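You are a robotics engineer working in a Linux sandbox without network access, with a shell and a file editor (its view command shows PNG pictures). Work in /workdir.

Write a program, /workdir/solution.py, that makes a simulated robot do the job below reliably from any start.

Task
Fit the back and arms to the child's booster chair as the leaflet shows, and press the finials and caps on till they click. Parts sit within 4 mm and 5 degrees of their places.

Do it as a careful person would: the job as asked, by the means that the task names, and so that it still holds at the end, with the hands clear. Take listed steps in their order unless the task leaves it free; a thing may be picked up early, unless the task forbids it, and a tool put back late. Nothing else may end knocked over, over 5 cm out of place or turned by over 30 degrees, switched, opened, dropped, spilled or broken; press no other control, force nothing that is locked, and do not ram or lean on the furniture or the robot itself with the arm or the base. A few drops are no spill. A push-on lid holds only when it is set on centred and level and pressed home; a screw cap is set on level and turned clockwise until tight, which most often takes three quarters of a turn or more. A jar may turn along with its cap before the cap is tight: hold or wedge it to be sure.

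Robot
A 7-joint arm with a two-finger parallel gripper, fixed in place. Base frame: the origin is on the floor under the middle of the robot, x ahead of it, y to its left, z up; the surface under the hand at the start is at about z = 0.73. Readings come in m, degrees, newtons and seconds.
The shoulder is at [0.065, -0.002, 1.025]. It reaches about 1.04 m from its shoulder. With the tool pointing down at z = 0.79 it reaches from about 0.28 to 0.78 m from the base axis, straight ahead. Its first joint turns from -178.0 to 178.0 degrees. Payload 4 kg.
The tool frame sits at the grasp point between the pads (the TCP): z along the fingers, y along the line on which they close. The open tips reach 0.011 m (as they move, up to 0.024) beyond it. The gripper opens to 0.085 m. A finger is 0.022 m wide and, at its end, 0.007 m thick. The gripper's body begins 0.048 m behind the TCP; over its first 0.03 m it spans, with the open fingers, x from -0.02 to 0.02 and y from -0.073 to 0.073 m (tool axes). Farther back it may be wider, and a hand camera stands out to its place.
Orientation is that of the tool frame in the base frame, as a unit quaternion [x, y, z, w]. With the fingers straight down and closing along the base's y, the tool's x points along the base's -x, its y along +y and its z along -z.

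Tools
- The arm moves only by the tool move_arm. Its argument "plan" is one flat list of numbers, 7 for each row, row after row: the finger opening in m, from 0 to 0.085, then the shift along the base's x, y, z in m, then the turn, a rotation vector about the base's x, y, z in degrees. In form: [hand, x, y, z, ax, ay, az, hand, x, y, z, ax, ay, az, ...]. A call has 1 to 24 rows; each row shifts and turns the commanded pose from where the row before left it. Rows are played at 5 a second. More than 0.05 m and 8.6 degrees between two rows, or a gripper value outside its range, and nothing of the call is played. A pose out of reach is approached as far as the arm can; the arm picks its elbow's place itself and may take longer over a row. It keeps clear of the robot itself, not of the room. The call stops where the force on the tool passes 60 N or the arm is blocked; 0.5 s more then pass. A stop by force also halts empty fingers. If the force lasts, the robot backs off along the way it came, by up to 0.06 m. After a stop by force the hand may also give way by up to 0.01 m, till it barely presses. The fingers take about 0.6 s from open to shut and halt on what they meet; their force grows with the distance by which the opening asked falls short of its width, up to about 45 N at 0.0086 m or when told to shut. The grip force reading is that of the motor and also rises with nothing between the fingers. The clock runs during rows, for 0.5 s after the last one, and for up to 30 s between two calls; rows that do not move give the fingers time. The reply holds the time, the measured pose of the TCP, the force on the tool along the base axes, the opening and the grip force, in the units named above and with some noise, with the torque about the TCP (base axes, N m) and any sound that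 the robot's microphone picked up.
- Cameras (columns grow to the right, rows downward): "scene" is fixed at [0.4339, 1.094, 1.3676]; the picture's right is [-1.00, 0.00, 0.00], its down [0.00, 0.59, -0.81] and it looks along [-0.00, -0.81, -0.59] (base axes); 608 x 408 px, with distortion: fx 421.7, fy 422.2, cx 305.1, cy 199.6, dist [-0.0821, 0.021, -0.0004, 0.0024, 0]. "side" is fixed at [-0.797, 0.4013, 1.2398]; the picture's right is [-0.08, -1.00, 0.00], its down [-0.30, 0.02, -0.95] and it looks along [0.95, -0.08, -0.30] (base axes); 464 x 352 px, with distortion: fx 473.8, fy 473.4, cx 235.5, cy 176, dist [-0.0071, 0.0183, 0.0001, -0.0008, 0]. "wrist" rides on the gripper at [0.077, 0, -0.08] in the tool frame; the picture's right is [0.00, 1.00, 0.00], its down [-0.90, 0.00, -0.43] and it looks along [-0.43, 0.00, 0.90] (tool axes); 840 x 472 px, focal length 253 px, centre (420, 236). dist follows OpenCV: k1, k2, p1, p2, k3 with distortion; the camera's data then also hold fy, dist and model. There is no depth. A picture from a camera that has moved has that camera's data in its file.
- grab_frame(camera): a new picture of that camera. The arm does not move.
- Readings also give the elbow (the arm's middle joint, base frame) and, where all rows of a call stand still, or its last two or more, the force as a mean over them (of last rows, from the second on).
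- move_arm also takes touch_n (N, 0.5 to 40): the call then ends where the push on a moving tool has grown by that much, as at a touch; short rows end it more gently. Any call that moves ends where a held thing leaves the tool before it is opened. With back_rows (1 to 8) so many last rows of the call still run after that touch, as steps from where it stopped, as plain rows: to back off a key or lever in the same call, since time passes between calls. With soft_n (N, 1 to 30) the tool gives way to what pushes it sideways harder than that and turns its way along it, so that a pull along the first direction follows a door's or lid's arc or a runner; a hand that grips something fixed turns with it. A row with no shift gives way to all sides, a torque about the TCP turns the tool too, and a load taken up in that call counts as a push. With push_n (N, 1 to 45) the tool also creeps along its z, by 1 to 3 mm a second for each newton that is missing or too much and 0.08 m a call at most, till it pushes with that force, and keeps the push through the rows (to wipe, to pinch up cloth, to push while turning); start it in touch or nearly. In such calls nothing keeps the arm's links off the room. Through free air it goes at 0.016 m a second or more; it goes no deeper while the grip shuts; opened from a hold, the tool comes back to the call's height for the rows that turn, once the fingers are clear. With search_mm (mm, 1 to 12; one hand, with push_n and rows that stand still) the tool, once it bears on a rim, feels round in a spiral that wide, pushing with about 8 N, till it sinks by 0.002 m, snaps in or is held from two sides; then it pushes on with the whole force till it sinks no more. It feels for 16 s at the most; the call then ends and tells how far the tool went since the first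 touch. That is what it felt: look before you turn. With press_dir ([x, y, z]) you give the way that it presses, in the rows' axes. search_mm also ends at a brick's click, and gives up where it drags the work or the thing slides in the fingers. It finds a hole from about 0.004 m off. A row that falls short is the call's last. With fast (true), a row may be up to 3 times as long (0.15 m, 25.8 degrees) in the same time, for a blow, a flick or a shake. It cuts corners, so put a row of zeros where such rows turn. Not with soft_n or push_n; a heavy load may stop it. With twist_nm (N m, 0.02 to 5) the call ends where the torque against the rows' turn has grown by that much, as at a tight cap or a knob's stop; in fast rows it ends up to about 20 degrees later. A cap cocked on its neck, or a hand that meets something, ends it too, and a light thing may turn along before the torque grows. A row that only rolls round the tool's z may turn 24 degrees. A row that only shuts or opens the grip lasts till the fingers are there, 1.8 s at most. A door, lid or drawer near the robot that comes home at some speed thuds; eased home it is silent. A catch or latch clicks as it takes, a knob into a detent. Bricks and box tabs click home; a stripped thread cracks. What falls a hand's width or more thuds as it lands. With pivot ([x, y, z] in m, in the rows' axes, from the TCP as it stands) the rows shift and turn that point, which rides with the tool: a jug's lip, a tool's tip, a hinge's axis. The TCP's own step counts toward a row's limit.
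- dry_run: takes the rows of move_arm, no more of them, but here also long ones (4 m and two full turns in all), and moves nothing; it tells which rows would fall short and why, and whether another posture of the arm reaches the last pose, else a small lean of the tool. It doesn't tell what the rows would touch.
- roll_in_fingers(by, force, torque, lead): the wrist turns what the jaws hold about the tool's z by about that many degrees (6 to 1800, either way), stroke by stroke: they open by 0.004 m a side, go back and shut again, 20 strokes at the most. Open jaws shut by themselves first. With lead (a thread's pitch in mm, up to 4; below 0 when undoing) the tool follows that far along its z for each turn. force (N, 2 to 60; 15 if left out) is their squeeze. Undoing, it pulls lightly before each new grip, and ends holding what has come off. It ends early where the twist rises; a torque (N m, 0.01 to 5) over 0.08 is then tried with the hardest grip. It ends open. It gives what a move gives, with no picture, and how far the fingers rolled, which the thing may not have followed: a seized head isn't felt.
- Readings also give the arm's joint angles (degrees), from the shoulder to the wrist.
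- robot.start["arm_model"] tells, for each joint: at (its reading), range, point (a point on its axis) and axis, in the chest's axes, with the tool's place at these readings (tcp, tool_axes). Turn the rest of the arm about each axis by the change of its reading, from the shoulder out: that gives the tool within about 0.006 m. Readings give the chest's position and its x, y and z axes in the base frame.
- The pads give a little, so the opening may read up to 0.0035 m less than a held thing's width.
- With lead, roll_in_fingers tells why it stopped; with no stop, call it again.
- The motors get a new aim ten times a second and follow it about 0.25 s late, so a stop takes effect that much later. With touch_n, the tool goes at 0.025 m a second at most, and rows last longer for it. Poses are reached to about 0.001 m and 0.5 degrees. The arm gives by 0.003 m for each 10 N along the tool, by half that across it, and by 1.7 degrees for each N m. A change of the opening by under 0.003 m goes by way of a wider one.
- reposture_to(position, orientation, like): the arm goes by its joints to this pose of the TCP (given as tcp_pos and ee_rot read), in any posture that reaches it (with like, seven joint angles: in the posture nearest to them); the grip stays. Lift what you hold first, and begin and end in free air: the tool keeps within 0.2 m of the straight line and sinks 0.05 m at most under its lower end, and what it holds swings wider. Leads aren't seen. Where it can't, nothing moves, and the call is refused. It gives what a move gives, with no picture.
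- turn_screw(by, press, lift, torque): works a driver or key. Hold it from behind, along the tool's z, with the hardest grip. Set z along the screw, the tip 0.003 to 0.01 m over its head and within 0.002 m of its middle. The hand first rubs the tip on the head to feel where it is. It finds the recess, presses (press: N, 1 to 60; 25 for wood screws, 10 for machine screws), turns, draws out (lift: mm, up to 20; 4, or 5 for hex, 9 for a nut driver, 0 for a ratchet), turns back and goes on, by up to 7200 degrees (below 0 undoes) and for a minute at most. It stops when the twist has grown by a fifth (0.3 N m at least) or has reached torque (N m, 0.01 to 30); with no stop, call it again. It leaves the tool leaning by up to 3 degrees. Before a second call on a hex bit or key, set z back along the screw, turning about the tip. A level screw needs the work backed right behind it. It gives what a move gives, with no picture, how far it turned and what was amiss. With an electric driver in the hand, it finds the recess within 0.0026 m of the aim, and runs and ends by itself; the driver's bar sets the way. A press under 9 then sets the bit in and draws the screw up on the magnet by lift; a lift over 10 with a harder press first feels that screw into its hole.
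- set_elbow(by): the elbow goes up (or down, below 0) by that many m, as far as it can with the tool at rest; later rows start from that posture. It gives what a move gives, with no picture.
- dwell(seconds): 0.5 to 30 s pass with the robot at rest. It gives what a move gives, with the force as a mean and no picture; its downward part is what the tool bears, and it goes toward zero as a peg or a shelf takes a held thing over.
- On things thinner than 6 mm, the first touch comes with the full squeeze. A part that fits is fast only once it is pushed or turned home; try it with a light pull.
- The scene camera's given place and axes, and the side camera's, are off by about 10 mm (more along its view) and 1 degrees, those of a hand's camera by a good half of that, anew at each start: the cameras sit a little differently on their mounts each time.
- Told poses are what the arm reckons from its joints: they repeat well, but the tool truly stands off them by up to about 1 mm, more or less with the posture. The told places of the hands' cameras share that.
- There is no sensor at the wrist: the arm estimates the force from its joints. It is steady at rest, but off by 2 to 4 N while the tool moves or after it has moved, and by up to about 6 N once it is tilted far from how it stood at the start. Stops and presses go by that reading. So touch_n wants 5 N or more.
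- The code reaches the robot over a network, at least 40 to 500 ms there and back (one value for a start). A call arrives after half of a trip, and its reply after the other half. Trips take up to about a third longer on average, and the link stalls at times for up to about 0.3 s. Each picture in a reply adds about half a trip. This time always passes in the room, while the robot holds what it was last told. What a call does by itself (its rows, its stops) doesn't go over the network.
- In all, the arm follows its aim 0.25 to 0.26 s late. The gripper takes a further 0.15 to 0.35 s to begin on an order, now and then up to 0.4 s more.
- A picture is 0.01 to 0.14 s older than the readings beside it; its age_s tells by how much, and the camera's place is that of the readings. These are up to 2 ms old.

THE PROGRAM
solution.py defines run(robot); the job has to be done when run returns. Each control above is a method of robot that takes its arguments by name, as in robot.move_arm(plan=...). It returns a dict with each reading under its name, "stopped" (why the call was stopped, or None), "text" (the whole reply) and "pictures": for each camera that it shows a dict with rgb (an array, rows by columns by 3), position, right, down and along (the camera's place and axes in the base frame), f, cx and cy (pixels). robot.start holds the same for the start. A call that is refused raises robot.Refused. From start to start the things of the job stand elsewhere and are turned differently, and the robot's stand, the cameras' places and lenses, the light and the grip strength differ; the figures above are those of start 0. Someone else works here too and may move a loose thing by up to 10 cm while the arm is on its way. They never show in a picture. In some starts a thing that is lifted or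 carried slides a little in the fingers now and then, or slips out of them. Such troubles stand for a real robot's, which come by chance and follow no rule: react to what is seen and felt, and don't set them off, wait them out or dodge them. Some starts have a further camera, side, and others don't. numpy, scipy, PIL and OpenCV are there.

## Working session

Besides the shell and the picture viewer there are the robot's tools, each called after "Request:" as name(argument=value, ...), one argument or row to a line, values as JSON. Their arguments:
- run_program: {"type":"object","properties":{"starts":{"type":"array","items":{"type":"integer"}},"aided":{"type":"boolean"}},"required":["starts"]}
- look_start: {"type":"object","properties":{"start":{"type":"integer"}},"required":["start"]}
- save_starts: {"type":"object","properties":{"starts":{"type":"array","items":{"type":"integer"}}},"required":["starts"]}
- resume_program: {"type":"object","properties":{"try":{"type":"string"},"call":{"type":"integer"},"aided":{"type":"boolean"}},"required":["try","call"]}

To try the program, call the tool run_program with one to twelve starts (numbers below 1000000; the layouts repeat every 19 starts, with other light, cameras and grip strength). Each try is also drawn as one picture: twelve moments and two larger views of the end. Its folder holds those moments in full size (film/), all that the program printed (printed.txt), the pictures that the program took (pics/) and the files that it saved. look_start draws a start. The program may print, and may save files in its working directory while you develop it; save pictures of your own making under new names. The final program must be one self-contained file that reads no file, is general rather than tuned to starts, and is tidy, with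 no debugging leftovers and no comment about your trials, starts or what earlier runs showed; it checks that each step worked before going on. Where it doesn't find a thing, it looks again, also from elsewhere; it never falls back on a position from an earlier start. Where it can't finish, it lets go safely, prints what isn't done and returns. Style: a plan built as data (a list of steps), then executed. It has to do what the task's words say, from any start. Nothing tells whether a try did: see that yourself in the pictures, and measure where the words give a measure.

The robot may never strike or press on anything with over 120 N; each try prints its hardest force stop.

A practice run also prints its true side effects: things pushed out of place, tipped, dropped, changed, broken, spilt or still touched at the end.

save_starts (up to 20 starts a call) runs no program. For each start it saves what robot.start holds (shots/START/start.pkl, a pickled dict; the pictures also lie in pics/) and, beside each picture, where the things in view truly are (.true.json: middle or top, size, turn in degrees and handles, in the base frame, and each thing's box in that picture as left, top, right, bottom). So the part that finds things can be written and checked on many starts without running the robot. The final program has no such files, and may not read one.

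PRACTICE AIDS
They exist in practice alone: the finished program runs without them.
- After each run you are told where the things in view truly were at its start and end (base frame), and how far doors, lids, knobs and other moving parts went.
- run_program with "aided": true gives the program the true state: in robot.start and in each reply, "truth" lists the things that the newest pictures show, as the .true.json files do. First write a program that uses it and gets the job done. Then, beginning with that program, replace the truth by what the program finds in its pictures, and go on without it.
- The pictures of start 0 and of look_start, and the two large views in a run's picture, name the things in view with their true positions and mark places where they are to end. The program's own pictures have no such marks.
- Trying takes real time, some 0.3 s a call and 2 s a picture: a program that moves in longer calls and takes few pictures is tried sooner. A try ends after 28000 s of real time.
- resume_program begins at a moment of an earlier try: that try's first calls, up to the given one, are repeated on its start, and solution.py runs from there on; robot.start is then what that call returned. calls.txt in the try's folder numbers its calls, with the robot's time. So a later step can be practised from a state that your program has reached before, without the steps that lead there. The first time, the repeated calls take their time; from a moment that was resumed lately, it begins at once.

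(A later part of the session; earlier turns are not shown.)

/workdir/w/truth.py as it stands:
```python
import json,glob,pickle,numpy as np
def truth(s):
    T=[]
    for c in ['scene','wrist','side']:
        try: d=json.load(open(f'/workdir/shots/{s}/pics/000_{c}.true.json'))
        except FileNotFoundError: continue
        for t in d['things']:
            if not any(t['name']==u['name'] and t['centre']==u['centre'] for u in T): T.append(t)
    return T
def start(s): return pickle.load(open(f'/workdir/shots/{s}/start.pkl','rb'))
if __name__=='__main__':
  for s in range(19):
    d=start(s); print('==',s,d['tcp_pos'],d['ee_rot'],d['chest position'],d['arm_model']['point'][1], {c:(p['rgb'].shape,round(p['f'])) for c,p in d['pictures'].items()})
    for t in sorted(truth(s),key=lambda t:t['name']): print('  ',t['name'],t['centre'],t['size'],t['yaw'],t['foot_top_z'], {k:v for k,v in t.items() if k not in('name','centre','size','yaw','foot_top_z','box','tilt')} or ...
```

View /workdir/w/m_scene_0.png

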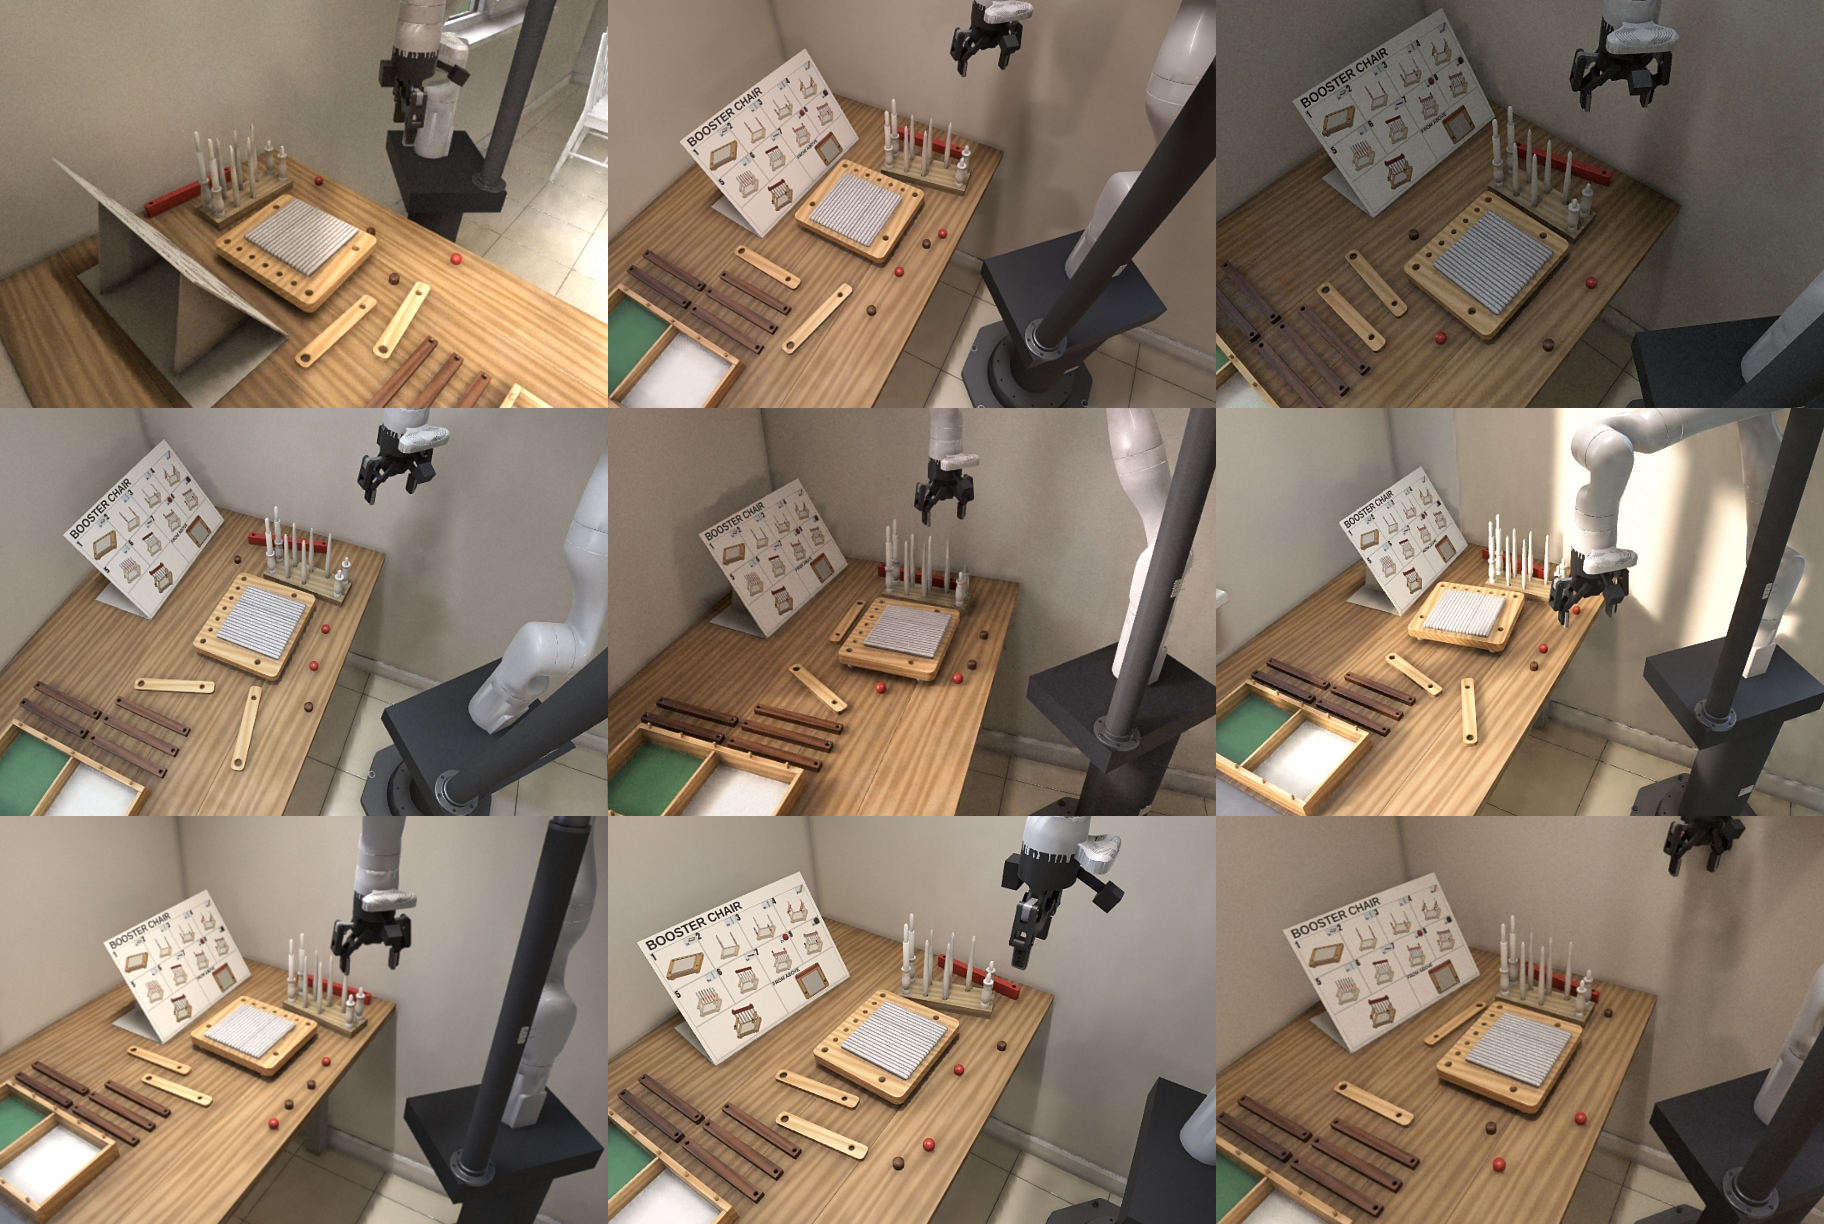

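View /workdir/w/m_scene_9.png

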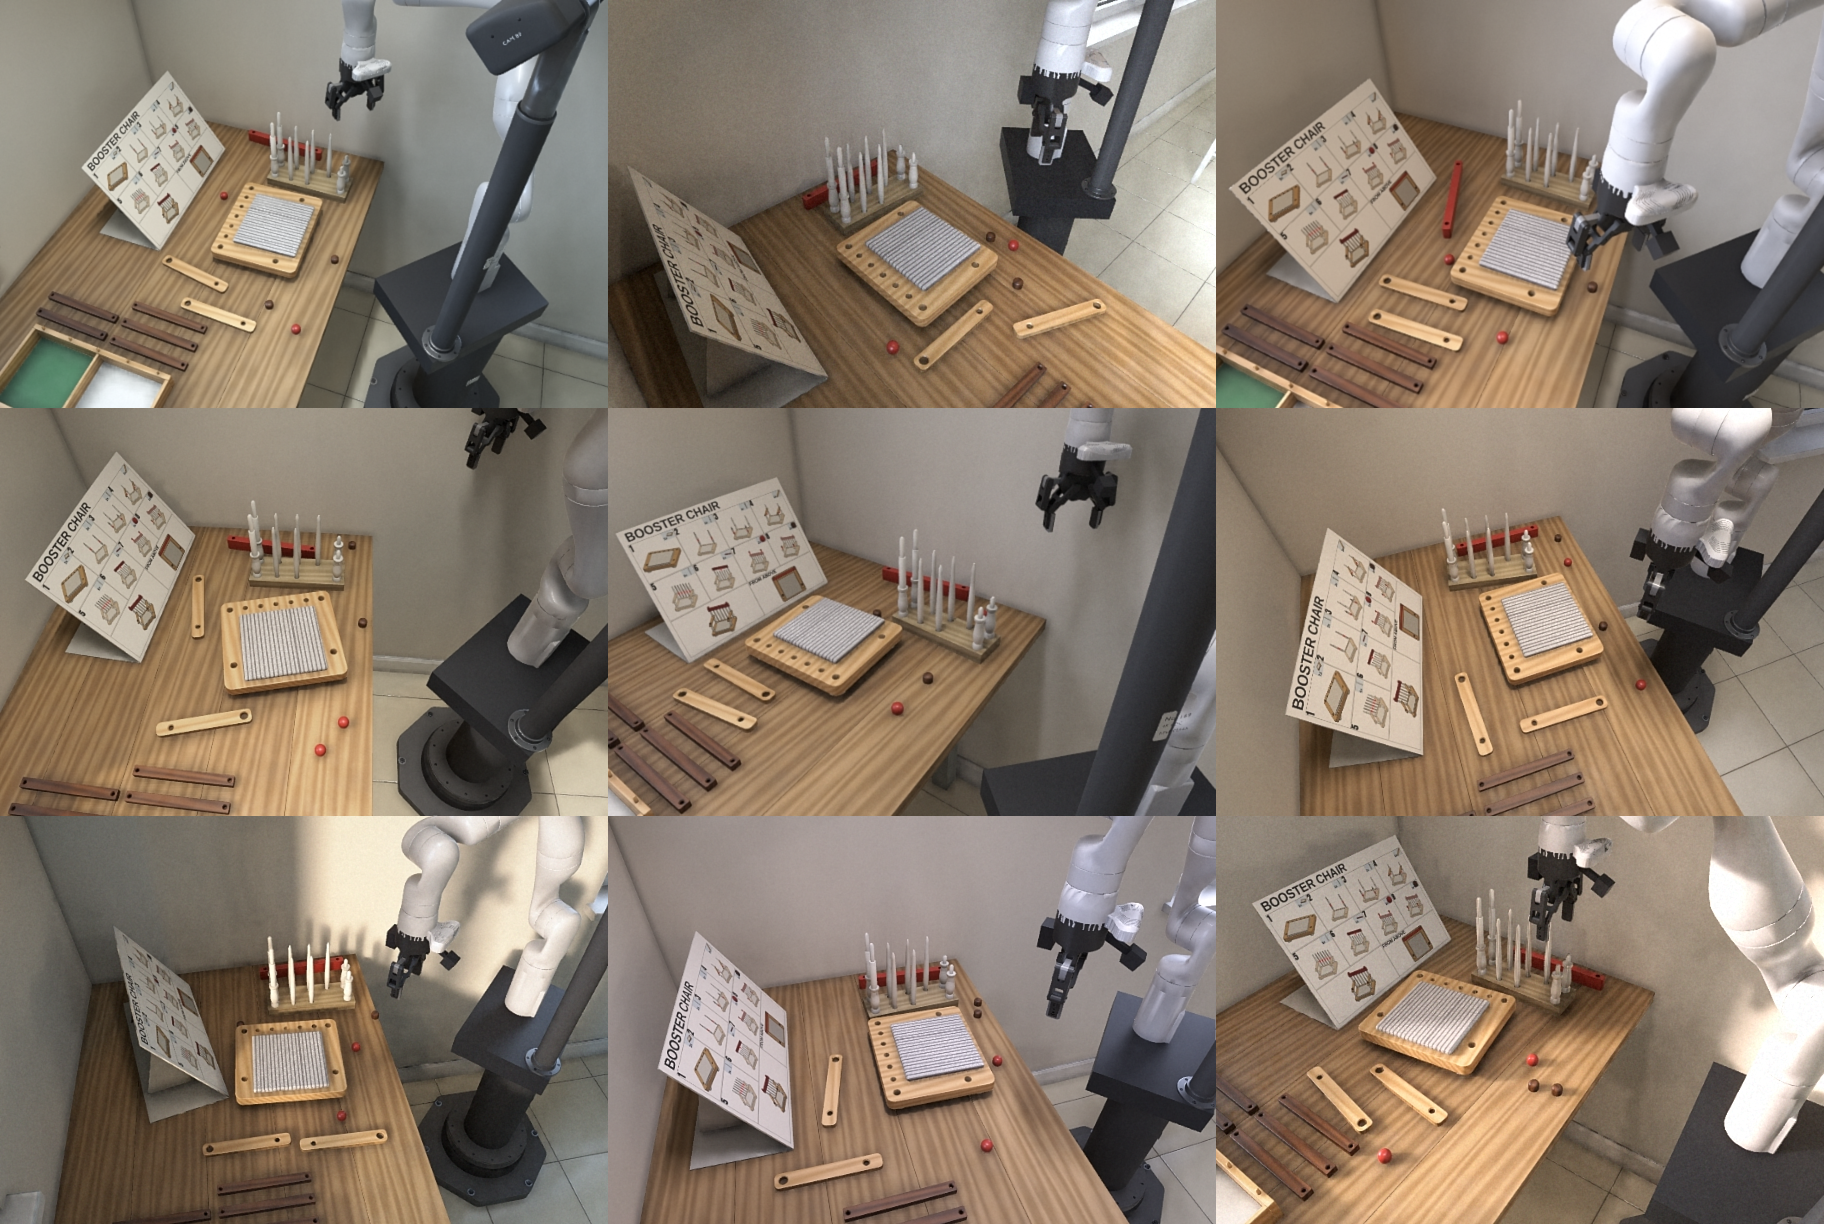

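```bash
cd /workdir; python3 - <<'E'
import sys; sys.path.insert(0,'w')
from truth import *
for s in range(19):
    d=start(s); T=truth(s)
    g=lambda n:[(t['centre'][:2],t['yaw']) for t in T if n in t['name']]
    print(s,d['tcp_pos'],d['ee_rot'],list(d['pictures']),len(T),'seat',g('seat'),'rail',g('rail'),'bp',g('back post')[0],'ap',g('arm post')[0],'\n     arm',g('chair armrest'),'fin',[a for a,b in g('finial')],'cap',[a for a,b in g('cap')])
E
python3 -c "
import cv2
i=cv2.imread('shots/7/pics/000_scene.png')
cv2.imwrite('w/a.png',cv2.resize(i[50:260,20:260],None,fx=5,fy=5,interpolation=cv2.INTER_CUBIC))"
```

```text
0 [0.2505, 0.3849, 1.0097] [0.0, 1.0, -0.001, 0.0] ['scene', 'wrist', 'side'] 16 seat [([0.449, 0.43], -40.0)] rail [([0.716, 0.211], -137.0)] bp ([0.659, 0.289], -44.0) ap ([0.52, 0.145], -44.0) 
     arm [([0.374, 0.622], -45.0), ([0.254, 0.598], -35.0)] fin [[0.393, 0.157], [0.114, 0.45]] cap [[0.254, 0.502]]
1 [0.4188, 0.1575, 1.0969] [0.001, 1.0, -0.001, 0.0] ['scene', 'wrist', 'side'] 16 seat [([0.391, 0.461], -136.0)] rail [([0.586, 0.223], 46.0)] bp ([0.549, 0.321], -37.0) ap ([0.429, 0.161], -37.0) 
     arm [([0.305, 0.717], -48.0), ([0.142, 0.62], 33.0)] fin [[0.265, 0.283], [0.196, 0.418]] cap [[0.25, 0.331]]
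2 [0.394, 0.255, 1.1053] [0.0, 1.0, 0.0, -0.001] ['scene', 'wrist', 'side'] 16 seat [([0.34, 0.482], -45.0)] rail [([0.596, 0.294], 59.0)] bp ([0.574, 0.41], -44.0) ap ([0.435, 0.266], -44.0) 
     arm [([0.325, 0.713], -52.0), ([0.255, 0.757], -47.0)] fin [[0.192, 0.58], [0.277, 0.279]] cap [[0.434, 0.638]]
3 [0.4474, 0.1073, 1.1059] [0.0, 1.0, 0.001, 0.001] ['scene', 'wrist', 'side'] 16 seat [([0.488, 0.411], -46.0)] rail [([0.736, 0.227], 57.0)] bp ([0.673, 0.278], -48.0) ap ([0.525, 0.144], -48.0) 
     arm [([0.246, 0.519], 58.0), ([0.407, 0.65], -25.0)] fin [[0.328, 0.321], [0.414, 0.25]] cap [[0.236, 0.374]]
4 [0.475, 0.2648, 1.0149] [0.0, 1.0, 0.0, 0.0] ['scene', 'wrist', 'side'] 16 seat [([0.411, 0.411], -45.0)] rail [([0.667, 0.235], 39.0)] bp ([0.652, 0.309], -47.0) ap ([0.505, 0.174], -47.0) 
     arm [([0.565, 0.491], -134.0), ([0.355, 0.65], -75.0)] fin [[0.234, 0.36], [0.285, 0.526]] cap [[0.263, 0.304]]
5 [0.0386, 0.4581, 1.0241] [0.0, 1.0, 0.0, 0.0] ['scene', 'wrist', 'side'] 16 seat [([0.459, 0.592], -124.0)] rail [([0.685, 0.383], -144.0)] bp ([0.633, 0.449], -42.0) ap ([0.5, 0.299], -42.0) 
     arm [([0.148, 0.675], 77.0), ([0.305, 0.774], -62.0)] fin [[0.283, 0.444], [0.404, 0.297]] cap [[0.232, 0.488]]
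6 [0.1661, 0.3372, 1.1023] [-0.001, 1.0, 0.0, 0.0] ['scene', 'wrist', 'side'] 16 seat [([0.472, 0.514], -137.0)] rail [([0.661, 0.239], -135.0)] bp ([0.635, 0.344], -53.0) ap ([0.476, 0.223], -53.0) 
     arm [([0.447, 0.769], -42.0), ([0.325, 0.73], -41.0)] fin [[0.337, 0.358], [0.161, 0.53]] cap [[0.213, 0.483]]
7 [0.4486, 0.1038, 1.1053] [-0.001, 1.0, 0.0, 0.0] ['scene', 'wrist', 'side'] 16 seat [([0.711, 0.098], -91.0)] rail [([0.649, -0.241], -6.0)] bp ([0.785, -0.119], -74.0) ap ([0.593, -0.175], -74.0) 
     arm [([0.777, 0.274], -82.0), ([0.698, 0.355], -83.0)] fin [[0.546, 0.075], [0.513, 0.266]] cap [[0.495, -0.042]]
8 [0.4331, 0.0311, 1.0976] [0.002, 1.0, -0.001, 0.002] ['scene', 'wrist', 'side'] 16 seat [([0.374, 0.442], -45.0)] rail [([0.611, 0.24], 33.0)] bp ([0.623, 0.361], -44.0) ap ([0.483, 0.218], -44.0) 
     arm [([0.537, 0.533], -147.0), ([0.343, 0.746], -47.0)] fin [[0.13, 0.545], [0.177, 0.37]] cap [[0.212, 0.537]]
9 [0.435, 0.1491, 1.0546] [0.0, 1.0, 0.0, 0.0] ['scene', 'wrist', 'side'] 16 seat [([0.415, 0.397], -43.0)] rail [([0.712, 0.219], 41.0)] bp ([0.627, 0.268], -45.0) ap ([0.485, 0.127], -45.0) 
     arm [([0.376, 0.621], -54.0), ([0.238, 0.607], -47.0)] fin [[0.122, 0.454], [0.596, 0.463]] cap [[0.211, 0.485]]
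10 [0.1891, 0.419, 1.0216] [0.0, 1.0, 0.0, 0.0] ['scene', 'wrist', 'side'] 16 seat [([0.404, 0.454], -43.0)] rail [([0.596, 0.193], -134.0)] bp ([0.601, 0.31], -47.0) ap ([0.455, 0.173], -47.0) 
     arm [([0.325, 0.621], -43.0), ([0.124, 0.577], 111.0)] fin [[0.191, 0.388], [0.437, 0.658]] cap [[0.195, 0.496]]
11 [0.0645, 0.4418, 1.0132] [0.0, 1.0, 0.0, 0.0] ['scene', 'wrist', 'side'] 16 seat [([0.308, 0.466], -45.0)] rail [([0.544, 0.552], -25.0)] bp ([0.589, 0.356], -48.0) ap ([0.441, 0.222], -48.0) 
     arm [([0.302, 0.696], -42.0), ([0.223, 0.732], -42.0)] fin [[0.142, 0.583], [0.362, 0.619]] cap [[0.179, 0.365]]
12 [0.3626, -0.0972, 1.0479] [0.0, 1.0, 0.0, -0.001] ['scene', 'wrist', 'side'] 16 seat [([0.431, 0.424], -121.0)] rail [([0.689, 0.253], -141.0)] bp ([0.662, 0.314], -44.0) ap ([0.523, 0.17], -44.0) 
     arm [([0.656, 0.509], -122.0), ([0.384, 0.662], 151.0)] fin [[0.189, 0.517], [0.203, 0.443]] cap [[0.358, 0.237]]
13 [0.4593, -0.0306, 1.0207] [-0.001, 1.0, 0.0, 0.002] ['scene', 'wrist', 'side'] 16 seat [([0.535, 0.451], 47.0)] rail [([0.753, 0.187], 52.0)] bp ([0.637, 0.234], -48.0) ap ([0.488, 0.1], -48.0) 
     arm [([0.465, 0.631], 136.0), ([0.389, 0.668], -36.0)] fin [[0.594, 0.079], [0.327, 0.329]] cap [[0.647, 0.326]]
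14 [0.1843, 0.421, 1.0072] [0.0, 1.0, -0.001, 0.0] ['scene', 'wrist', 'side'] 16 seat [([0.401, 0.404], -44.0)] rail [([0.637, 0.171], -134.0)] bp ([0.69, 0.325], -54.0) ap ([0.528, 0.208], -54.0) 
     arm [([0.259, 0.576], 134.0), ([0.438, 0.659], -133.0)] fin [[0.42, 0.158], [0.131, 0.439]] cap [[0.485, 0.075]]
15 [0.2611, 0.3787, 1.0081] [0.0, 1.0, 0.001, 0.0] ['scene', 'wrist', 'side'] 16 seat [([0.462, 0.543], -139.0)] rail [([0.644, 0.238], 47.0)] bp ([0.642, 0.373], -47.0) ap ([0.495, 0.237], -47.0) 
     arm [([0.406, 0.773], -45.0), ([0.237, 0.639], 133.0)] fin [[0.275, 0.589], [0.357, 0.396]] cap [[0.375, 0.268]]
16 [0.2585, 0.3798, 1.0283] [-0.001, 1.0, -0.001, 0.0] ['scene', 'wrist', 'side'] 16 seat [([0.506, 0.364], -47.0)] rail [([0.711, 0.119], -138.0)] bp ([0.725, 0.26], -43.0) ap ([0.589, 0.113], -43.0) 
     arm [([0.528, 0.698], -46.0), ([0.641, 0.537], -148.0)] fin [[0.301, 0.508], [0.363, 0.289]] cap [[0.468, 0.153]]
17 [0.4976, -0.0404, 0.9829] [0.0, 1.0, 0.0, 0.0] ['scene', 'wrist', 'side'] 16 seat [([0.687, 0.089], -171.0)] rail [([0.581, -0.227], 2.0)] bp ([0.716, -0.145], -89.0) ap ([0.516, -0.149], -89.0) 
     arm [([0.62, 0.266], -96.0), ([0.717, 0.348], 80.0)] fin [[0.557, 0.387], [0.469, 0.067]] cap [[0.392, 0.105]]
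18 [0.1221, 0.4454, 1.0859] [0.0, 1.0, 0.0, 0.0] ['scene', 'wrist', 'side'] 16 seat [([0.376, 0.498], -44.0)] rail [([0.603, 0.278], 43.0)] bp ([0.587, 0.385], -49.0) ap ([0.437, 0.252], -49.0) 
     arm [([0.373, 0.739], -144.0), ([0.195, 0.638], 145.0)] fin [[0.19, 0.426], [0.337, 0.279]] cap [[0.394, 0.222]]
```

View /workdir/w/a.png

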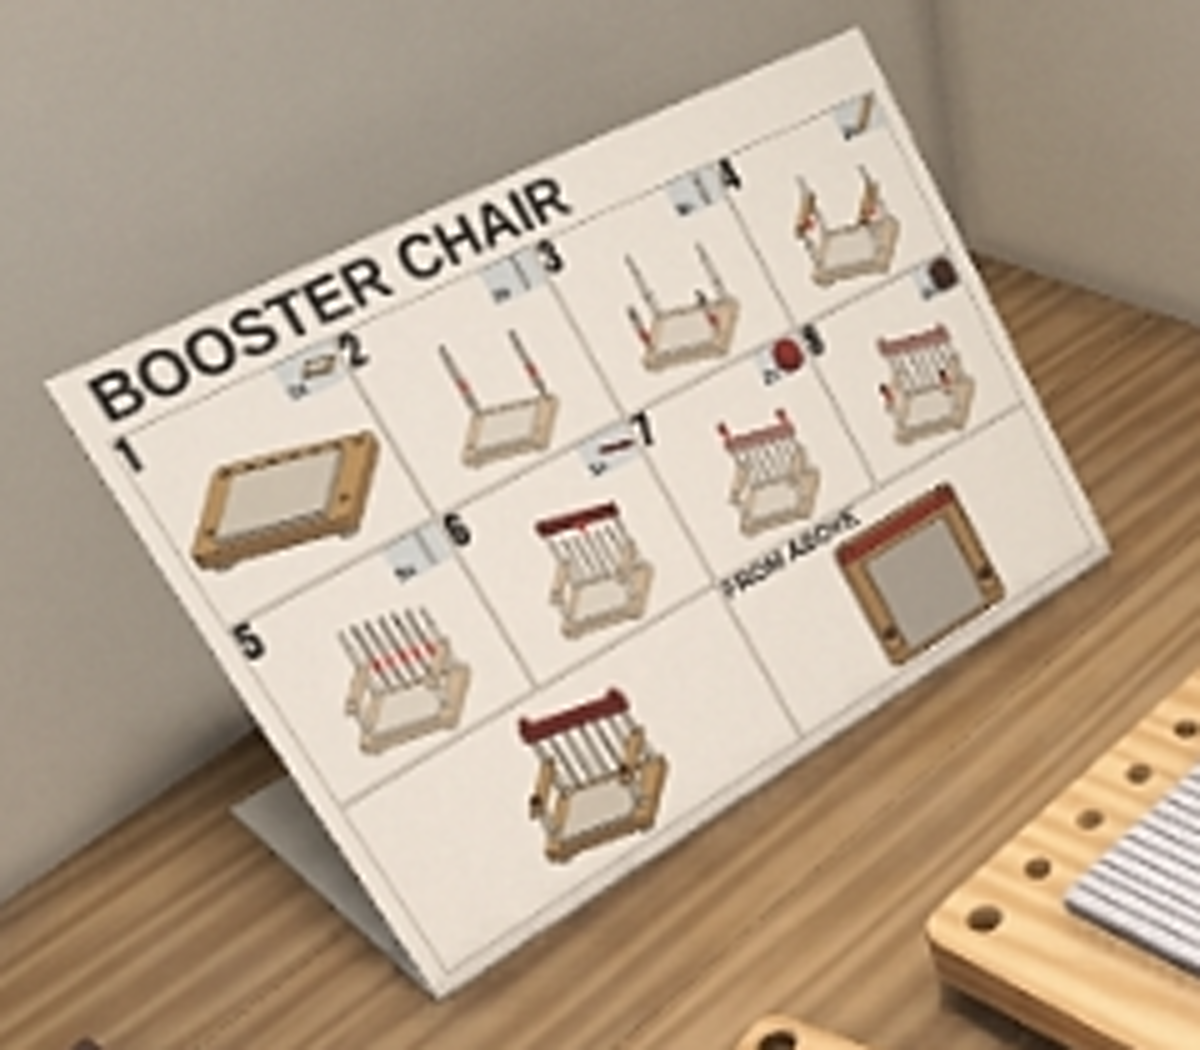

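Request:
look_start(
  start=7,
)

```text
time: 0.0
tcp_pos: [0.4486, 0.1038, 1.1053]
ee_rot: [-0.001, 1.0, 0.0, 0.0]
force: [0.0, 0.0, 0.0]
wrist_torque: [0.0, 0.0, 0.0]
finger_gap: 0.0851
finger_force: 0.0
joint angles: [-30.3, 25.3, -70.9, 80.3, 23.9, 90.8, 141.6]
elbow: [0.2059, -0.096, 1.408]
chest position: [-0.0, -0.0001, 1.0247]
chest axes: [[1.0, 0.0004, 0.0], [-0.0004, 1.0, 0.0], [0.0, 0.0, 1.0]]
pictures: runs/002_start7/pics/000_scene.png, runs/002_start7/pics/000_wrist.png, runs/002_start7/pics/000_side.png
```

```bash
cd /workdir; cat > solution.py <<'E'
import numpy as np, time, pickle
from scipy.spatial.transform import Rotation as Rot

def down(yaw, pitch=0):
    # tool z down; camera side (tool +x) toward azimuth yaw
    a=np.radians(yaw); x=np.array([np.cos(a),np.sin(a),0]); z=np.array([0,0,-1.]); y=np.cross(z,x)
    R=np.column_stack([x,y,z])
    return R@Rot.from_euler('y',pitch,degrees=True).as_matrix()
class A:
    def __init__(s,robot):
        s.r=robot; s.last=robot.start; s.p=np.array(robot.start['tcp_pos']); s.R=Rot.from_quat(robot.start['ee_rot']).as_matrix(); s.g=0.085
    def go(s,p,R,g=None,**k):
        if g is not None: s.g=g
        d=np.array(p)-s.p; rv=Rot.from_matrix(R@s.R.T).as_rotvec(degrees=True)
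        n=int(max(1,np.ceil(np.linalg.norm(d)/0.045),np.ceil(np.linalg.norm(rv)/8)))
        rows=[[s.g,*(d/n),*(rv/n)]]*n
        for i in range(0,n,24):
            t=time.time()
            s.last=s.r.move_arm(plan=[float(x) for r in rows[i:i+24] for x in r],**k)
            print('dt',time.time()-t)
        s.p=np.array(p,float); s.R=R
        print(s.last['text'], list(s.last.keys()), list(s.last['pictures']))
        return s.last
def run(robot):
    print([m for m in dir(robot) if not m.startswith('_')])
    print(robot.start['truth'])
    a=A(robot)
    a.go([0.45,0.40,1.1],down(180))
    t=time.time(); r=robot.grab_frame(camera='wrist'); print(time.time()-t, r['text'], r.keys())
    print(r['truth'])
    a.go([0.45,0.40,1.1],down(230,25))
    robot.grab_frame(camera='wrist')
    a.go([0.45,0.40,1.1],down(230,-25))
    robot.grab_frame(camera='wrist')
E
```

```text
(no output)
```

Request:
run_program(
  starts=[0],
  aided=true,
)

```text
start 0: the program ran to its end; ended at 6 s after 6 calls; force stops 0; side effects: none; picture: runs/003_start0/film.png
truly, at the start (base frame, m): booster chair seat middle [0.449, 0.43, 0.759], turned -40.0 degrees; chair back post middle [0.659, 0.289, 0.844], turned -44.0 degrees; chair back post middle [0.624, 0.322, 0.844], turned -44.0 degrees; chair arm post middle [0.52, 0.145, 0.795], turned -44.0 degrees; chair arm post middle [0.485, 0.178, 0.795], turned -44.0 degrees; chair spindle middle [0.624, 0.253, 0.826], turned -44.0 degrees; chair spindle middle [0.59, 0.286, 0.826], turned -44.0 degrees; chair spindle middle [0.589, 0.217, 0.826], turned -44.0 degrees; chair spindle middle [0.555, 0.25, 0.826], turned -44.0 degrees; chair spindle middle [0.555, 0.181, 0.826], turned -44.0 degrees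; chair armrest middle [0.374, 0.622, 0.736], turned -45.0 degrees; chair armrest middle [0.254, 0.598, 0.736], turned -35.0 degrees; red crest rail middle [0.716, 0.211, 0.747], turned -137.0 degrees; red chair finial middle [0.393, 0.157, 0.741], turned 110.0 degrees; red chair finial middle [0.114, 0.45, 0.741], turned 40.0 degrees; dark armrest cap middle [0.254, 0.502, 0.738], turned 113.0 degrees
truly, at the end (base frame, m): booster chair seat middle [0.449, 0.43, 0.759], turned -40.0 degrees; chair back post middle [0.659, 0.289, 0.844], turned -44.0 degrees; chair back post middle [0.624, 0.322, 0.844], turned -44.0 degrees; chair arm post middle [0.52, 0.145, 0.795], turned -44.0 degrees; chair arm post middle [0.485, 0.178, 0.795], turned -44.0 degrees; chair spindle middle [0.624, 0.253, 0.826], turned -44.0 degrees; chair spindle middle [0.59, 0.286, 0.826], turned -44.0 degrees; chair spindle middle [0.589, 0.217, 0.826], turned -44.0 degrees; chair spindle middle [0.555, 0.25, 0.826], turned -44.0 degrees; chair spindle middle [0.555, 0.181, 0.826], turned -44.0 degrees; chair armrest middle [0.374, 0.622, 0.736], turned -45.0 degrees; chair armrest middle [0.254, 0.598, 0.736], turned -35.0 degrees; red crest rail middle [0.716, 0.211, 0.747], turned -137.0 degrees; red chair finial middle [0.393, 0.157, 0.741], turned 110.0 degrees; red chair finial middle [0.114, 0.45, 0.741], turned 40.0 degrees; dark armrest cap middle [0.254, 0.502, 0.738], turned 113.0 degrees
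14, 0.014, 0.183], 'yaw': -44.0, 'tilt': 0, 'foot_top_z': [0.735, 0.918]}, {'name': 'chair armrest', 'centre': [0.374, 0.622, 0.736], 'size': [0.03, 0.196, 0.012], 'yaw': -45.0, 'tilt': 0, 'foot_top_z': [0.73, 0.742]}, {'name': 'chair armrest', 'centre': [0.254, 0.598, 0.736], 'size': [0.03, 0.196, 0.012], 'yaw': -35.0, 'tilt': 0, 'foot_top_z': [0.73, 0.742]}, {'name': 'red crest rail', 'centre': [0.716, 0.211, 0.747], 'size': [0.25, 0.02, 0.034], 'yaw': -137.0, 'tilt': 0, 'foot_top_z': [0.73, 0.764]}, {'name': 'red chair finial', 'centre': [0.393, 0.157, 0.741], 'size': [0.023, 0.023, 0.021], 'yaw': 110.0, 'tilt': 0, 'foot_top_z': [0.73, 0.751]}, {'name': 'red chair finial', 'centre': [0.114, 0.45, 0.741], 'size': [0.023, 0.023, 0.021], 'yaw': 40.0, 'tilt': 0, 'foot_top_z': [0.73, 0.751]}, {'name': 'dark armrest cap', 'centre': [0.254, 0.502, 0.738], 'size': [0.021, 0.021, 0.017], 'yaw': 113.0, 'tilt': 0, 'foot_top_z': [0.73, 0.747]}]
dt 1.8656096458435059
time: 3.1
tcp_pos: [0.4484, 0.3982, 1.0985]
ee_rot: [-0.181, 0.979, -0.034, -0.083]
force: [0.2, 1.1, 2.5]
wrist_torque: [-0.08, -0.03, 0.06]
finger_gap: 0.0852
finger_force: 0.1
joint angles: [44.2, 47.4, -1.3, 25.4, -1.3, 117.2, 155.4]
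elbow: [0.286, 0.2121, 1.3099]
out of reach, approached as far as the arm can: row 4 (row 4: joint 6 at its end (1 is at the shoulder); short by 0.001 m and 7.0 degrees)
joints allow a turn about the tool's z of: [330.0, -20.0]
chest position: [-0.0001, 0.0, 1.0248]
chest axes: [[1.0, 0.0, 0.0], [0.0, 1.0, 0.0], [0.0, 0.0, 1.0]] ['stopped', 'text', 'time', 'tcp_pos', 'ee_rot', 'force', 'wrist_torque', 'finger_gap', 'finger_force', 'joint angles', 'elbow', 'out of reach, approached as far as the arm can', "joints allow a turn about the tool's z of", 'chest position', 'chest axes', 'truth', 'pictures'] []
dt 2.359560966491699
time: 5.5
tcp_pos: [0.4484, 0.3985, 1.0977]
ee_rot: [-0.183, 0.921, 0.235, 0.252]
force: [1.4, 0.4, -0.3]
wrist_torque: [-0.14, 0.11, 0.29]
finger_gap: 0.0852
finger_force: 0.1
joint angles: [33.5, 9.1, -8.6, 100.9, -13.0, 31.3, 169.7]
elbow: [0.118, 0.0318, 1.4401]
joints allow a turn about the tool's z of: [360.0, -70.0]
chest position: [-0.0001, 0.0, 1.0248]
chest axes: [[1.0, 0.0, 0.0], [0.0, 1.0, 0.0], [0.0, 0.0, 1.0]] ['stopped', 'text', 'time', 'tcp_pos', 'ee_rot', 'force', 'wrist_torque', 'finger_gap', 'finger_force', 'joint angles', 'elbow', "joints allow a turn about the tool's z of", 'chest position', 'chest axes', 'truth', 'pictures'] []
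```

```bash
cd /workdir; ls -R runs/003_start0; cut -c1-400 runs/003_start0/printed.txt; cat runs/003_start0/calls.txt | cut -c1-200
```

```text
runs/003_start0:
calls.txt
film
film.png
pics
printed.txt
solution.py

runs/003_start0/film:
00_0s.png
01_0s.png
02_0s.png
03_5s.png
04_5s.png
05_5s.png
06_5s.png
07_5s.png
08_5s.png
09_6s.png
10_6s.png
11_6s.png

runs/003_start0/pics:
000_scene.json
000_scene.png
000_side.json
000_side.png
000_wrist.json
000_wrist.png
002_wrist.json
002_wrist.png
004_wrist.json
004_wrist.png
007_wrist.json
007_wrist.png
['Refused', 'start']
[{'name': 'booster chair seat', 'centre': [0.449, 0.43, 0.759], 'size': [0.26, 0.23, 0.058], 'yaw': -40.0, 'tilt': 0, 'foot_top_z': [0.73, 0.788]}, {'name': 'chair back post', 'centre': [0.659, 0.289, 0.844], 'size': [0.023, 0.023, 0.217], 'yaw': -44.0, 'tilt': 0, 'foot_top_z': [0.735, 0.952]}, {'name': 'chair back post', 'centre': [0.624, 0.322, 0.844], 'size': [0.023, 0.023, 0.217], 'yaw': -44.0
dt 1.851081371307373
time: 1.6
tcp_pos: [0.4496, 0.3997, 1.0997]
ee_rot: [0.0, 1.0, -0.001, -0.002]
force: [1.6, -1.0, 0.2]
wrist_torque: [0.06, 0.19, -0.17]
finger_gap: 0.0852
finger_force: 0.2
joint angles: [46.9, 36.0, 3.3, 45.9, -2.0, 98.3, 135.5]
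elbow: [0.2331, 0.177, 1.3651]
joints allow a turn about the tool's z of: [330.0, -40.0]
chest position: [-0.0001, 0.0, 1.0248]
chest axes: [[1.0, 0.0, 0.0], [0.0, 1.0, 0.0], [0.0, 0.0, 1.0]] ['stopped', 'text', 'time', 'tcp_pos', 'ee_rot', 'force', 'wrist_torque', 'finger_gap', 'finger_force', 'joint angles', 'elbow', "joints allow a turn about the tool's z of", 'chest position', 'chest axes', 'truth', 'pictures'] []
1.2717037200927734 taken dict_keys(['stopped', 'text', 'taken', 'truth', 'pictures'])
[{'name': 'booster chair seat', 'centre': [0.449, 0.43, 0.759], 'size': [0.26, 0.23, 0.058], 'yaw': -40.0, 'tilt': 0, 'foot_top_z': [0.73, 0.788]}, {'name': 'chair back post', 'centre': [0.659, 0.289, 0.844], 'size': [0.023, 0.023, 0.217], 'yaw': -44.0, 'tilt': 0, 'foot_top_z': [0.735, 0.952]}, {'name': 'chair back post', 'centre': [0.624, 0.322, 0.844], 'size': [0.023, 0.023, 0.217], 'yaw': -44.0
dt 1.8656096458435059
time: 3.1
tcp_pos: [0.4484, 0.3982, 1.0985]
ee_rot: [-0.181, 0.979, -0.034, -0.083]
force: [0.2, 1.1, 2.5]
wrist_torque: [-0.08, -0.03, 0.06]
finger_gap: 0.0852
finger_force: 0.1
joint angles: [44.2, 47.4, -1.3, 25.4, -1.3, 117.2, 155.4]
elbow: [0.286, 0.2121, 1.3099]
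out of reach, approached as far as the arm can: row 4 (row 4: joint 6 at its end (1 is at the shoulder); short by 0.001 m and 7.0 degrees)
joints allow a turn about the tool's z of: [330.0, -20.0]
chest position: [-0.0001, 0.0, 1.0248]
chest axes: [[1.0, 0.0, 0.0], [0.0, 1.0, 0.0], [0.0, 0.0, 1.0]] ['stopped', 'text', 'time', 'tcp_pos', 'ee_rot', 'force', 'wrist_torque', 'finger_gap', 'finger_force', 'joint angles', 'elbow', 'out of reach, approached as far as the arm can', "joints allow a turn about the tool's z of", 'chest position', 'chest axes', 'truth', 'pictures'] []
dt 2.359560966491699
time: 5.5
tcp_pos: [0.4484, 0.3985, 1.0977]
ee_rot: [-0.183, 0.921, 0.235, 0.252]
force: [1.4, 0.4, -0.3]
wrist_torque: [-0.14, 0.11, 0.29]
finger_gap: 0.0852
finger_force: 0.1
joint angles: [33.5, 9.1, -8.6, 100.9, -13.0, 31.3, 169.7]
elbow: [0.118, 0.0318, 1.4401]
joints allow a turn about the tool's z of: [360.0, -70.0]
chest position: [-0.0001, 0.0, 1.0248]
chest axes: [[1.0, 0.0, 0.0], [0.0, 1.0, 0.0], [0.0, 0.0, 1.0]] ['stopped', 'text', 'time', 'tcp_pos', 'ee_rot', 'force', 'wrist_torque', 'finger_gap', 'finger_force', 'joint angles', 'elbow', "joints allow a turn about the tool's z of", 'chest position', 'chest axes', 'truth', 'pictures'] []
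1 1.6 s move_arm
2 1.7 s grab_frame
3 3.1 s move_arm
4 3.2 s grab_frame
5 5.5 s move_arm
6 5.6 s grab_frame
```

View /workdir/runs/002_start7/pics/000_scene.png

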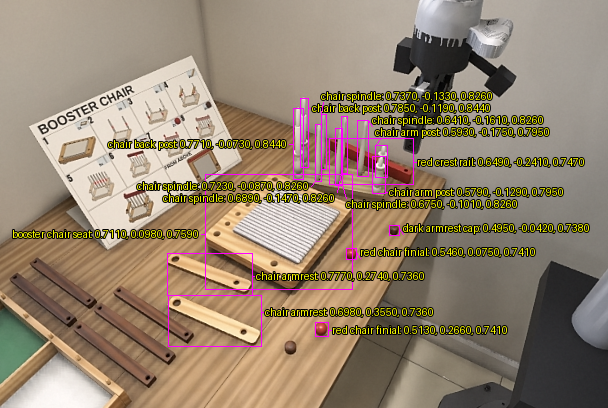

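View /workdir/runs/003_start0/film.png

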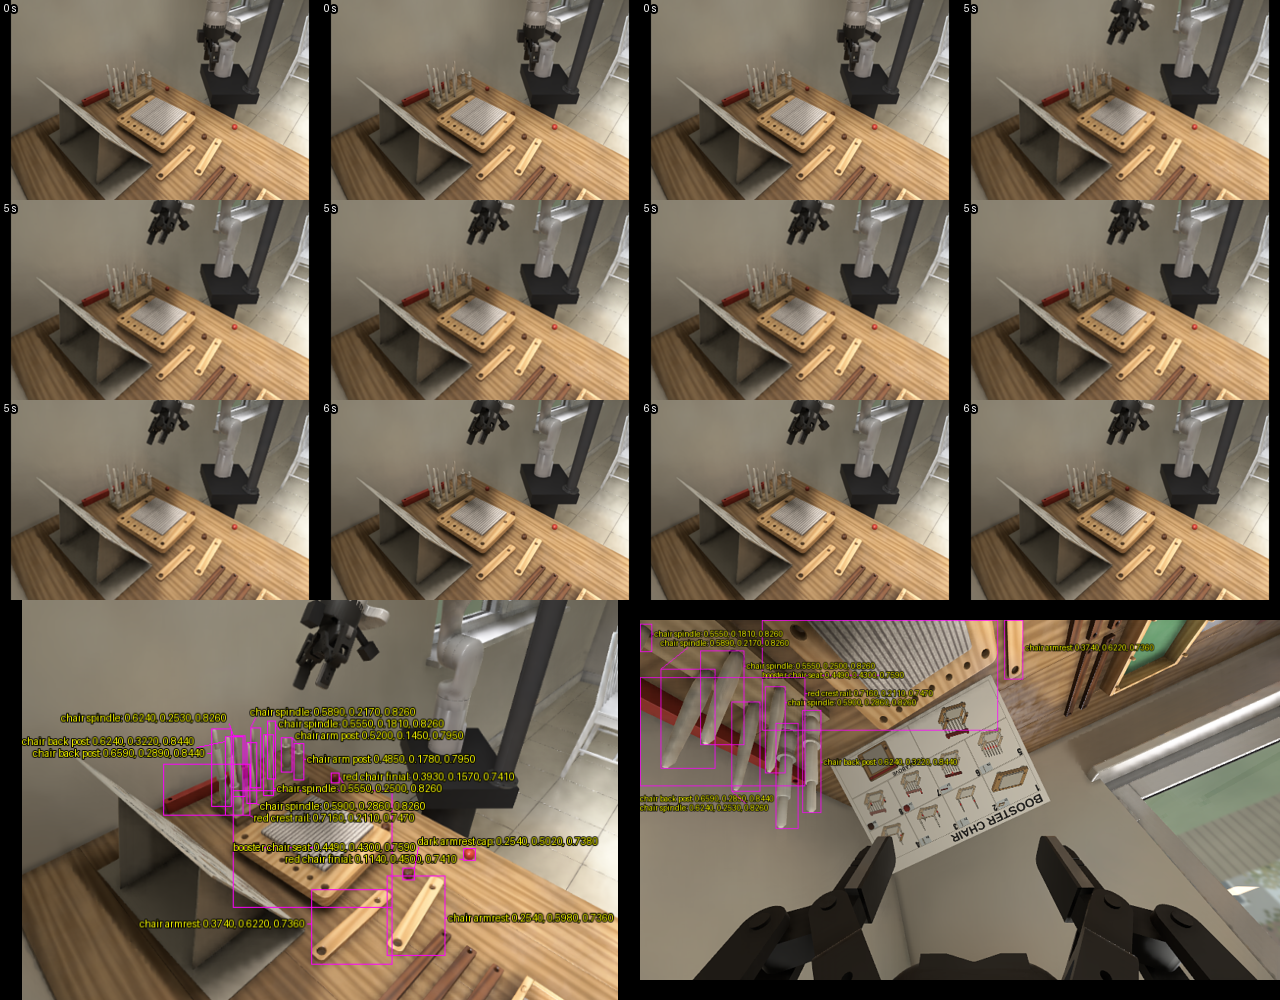

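```bash
cd /workdir; cat > w/base0.py <<'E'
import numpy as np, time, pickle
from scipy.spatial.transform import Rotation as Rot
def down(yaw, pitch=0):
    a=np.radians(yaw); x=np.array([np.cos(a),np.sin(a),0]); z=np.array([0,0,-1.]); y=np.cross(z,x)
    R=np.column_stack([x,y,z])
    return R@Rot.from_euler('y',pitch,degrees=True).as_matrix()
CAM=np.array([0.077,0,-0.08])
class A:
    def __init__(s,robot):
        s.r=robot; s.last=robot.start; s.p=np.array(robot.start['tcp_pos']); s.R=Rot.from_quat(robot.start['ee_rot']).as_matrix(); s.g=0.085; s.log=[]
    def go(s,p,R=None,g=None,step=0.045,**k):
        if R is None: R=s.R
        if g is not None: s.g=g
        d=np.array(p)-s.p; rv=Rot.from_matrix(R@s.R.T).as_rotvec(degrees=True)
        n=int(max(1,np.ceil(np.linalg.norm(d)/step),np.ceil(np.linalg.norm(rv)/8)))
        rows=[[s.g,*(d/n),*(rv/n)]]*n
        for i in range(0,n,24):
            s.last=s.r.move_arm(plan=[float(x) for r in rows[i:i+24] for x in r],**k)
        s.p=np.array(p,float); s.R=R
        L=s.last
        print('go',np.round(p,4),L['time'],L['tcp_pos'],L['force'],L['finger_gap'],L['joint angles'],L['stopped'],[l for l in L['text'].split('\n') if 'reach' in l or 'sound' in l])
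        if any('reach' in k for k in L) or L['stopped']:
            s.p=np.array(L['tcp_pos']); s.R=Rot.from_quat(L['ee_rot']).as_matrix()
        return s.last
    def snap(s,name,cam='wrist'):
        s.last=s.r.dwell(seconds=0.5)
        r=s.r.grab_frame(camera=cam); P=r['pictures'][cam]
        s.log.append((name,P,s.last['tcp_pos'],s.last['ee_rot'],s.last['joint angles']))
        pickle.dump(s.log,open('log.pkl','wb'))
E
cat w/base0.py > solution.py; cat >> solution.py <<'E'
def run(robot):
    a=A(robot)
    a.go([0.25,0.385,1.02],g=0.085)
    S=np.array([0.449,0.43,0]); 
    u=np.array([np.cos(np.radians(-40)),np.sin(np.radians(-40)),0]); v=np.array([-u[1],u[0],0]); Z=np.array([0,0,1.])
    a.go(S+1.0*Z,down(230)); a.snap('seat1')
    a.go(S+0.03*v+0.90*Z,down(230)); a.snap('seat2')
    a.go(S+0.08*v+0.84*Z,down(230)); a.snap('seat3')
    a.go(S+0.08*v+0.84*Z-0.08*u,down(230)); a.snap('seat4')
    a.go(S+0.08*v+0.84*Z-0.08*u-0.12*v,down(230)); a.snap('seat5')
    a.go(S+0.95*Z-0.08*u,down(230,-35)); a.snap('leaf')
    a.go(S+1.0*Z+0.05*v,down(230,-45)); a.snap('leaf2')
    # rack from the seat's side
    a.go([0.45,0.36,0.98],down(180,-30)); 
    a.go([0.50,0.34,0.92],down(136,-45)); a.snap('rack1')
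    a.go([0.46,0.30,0.90],down(136,-45)); a.snap('rack2')
    a.go([0.43,0.245,0.86],down(136,-45)); a.snap('rack3')
    a.go([0.43,0.27,1.0],down(180,0))
    a.go([0.59,0.25,1.0],down(226,0)); a.snap('rack4')
    a.go([0.72,0.21,1.0],down(226,0)); a.snap('rail1')
    a.go([0.73,0.19,0.86],down(226,0)); a.snap('rail2')
    a.go([0.73,0.19,1.0],down(226,0))
    a.go([0.393,0.157,1.0],down(200,0))
    a.go([0.393,0.157,0.80],down(200,0)); a.snap('fin1')
    a.go([0.393,0.157,0.765],down(200,0)); a.snap('fin2')
    a.go([0.393,0.157,0.95],down(200,0))
    a.go([0.254,0.502,0.95],down(230,0))
    a.go([0.254,0.502,0.765],down(230,0)); a.snap('cap')
    a.go([0.254,0.502,0.83],down(230,0))
    a.go([0.27,0.62,0.83],down(235,0)); a.snap('arm')
    a.go([0.254,0.598,0.80],down(145,0)); a.snap('arm2')
E
```

```text
(no output)
```

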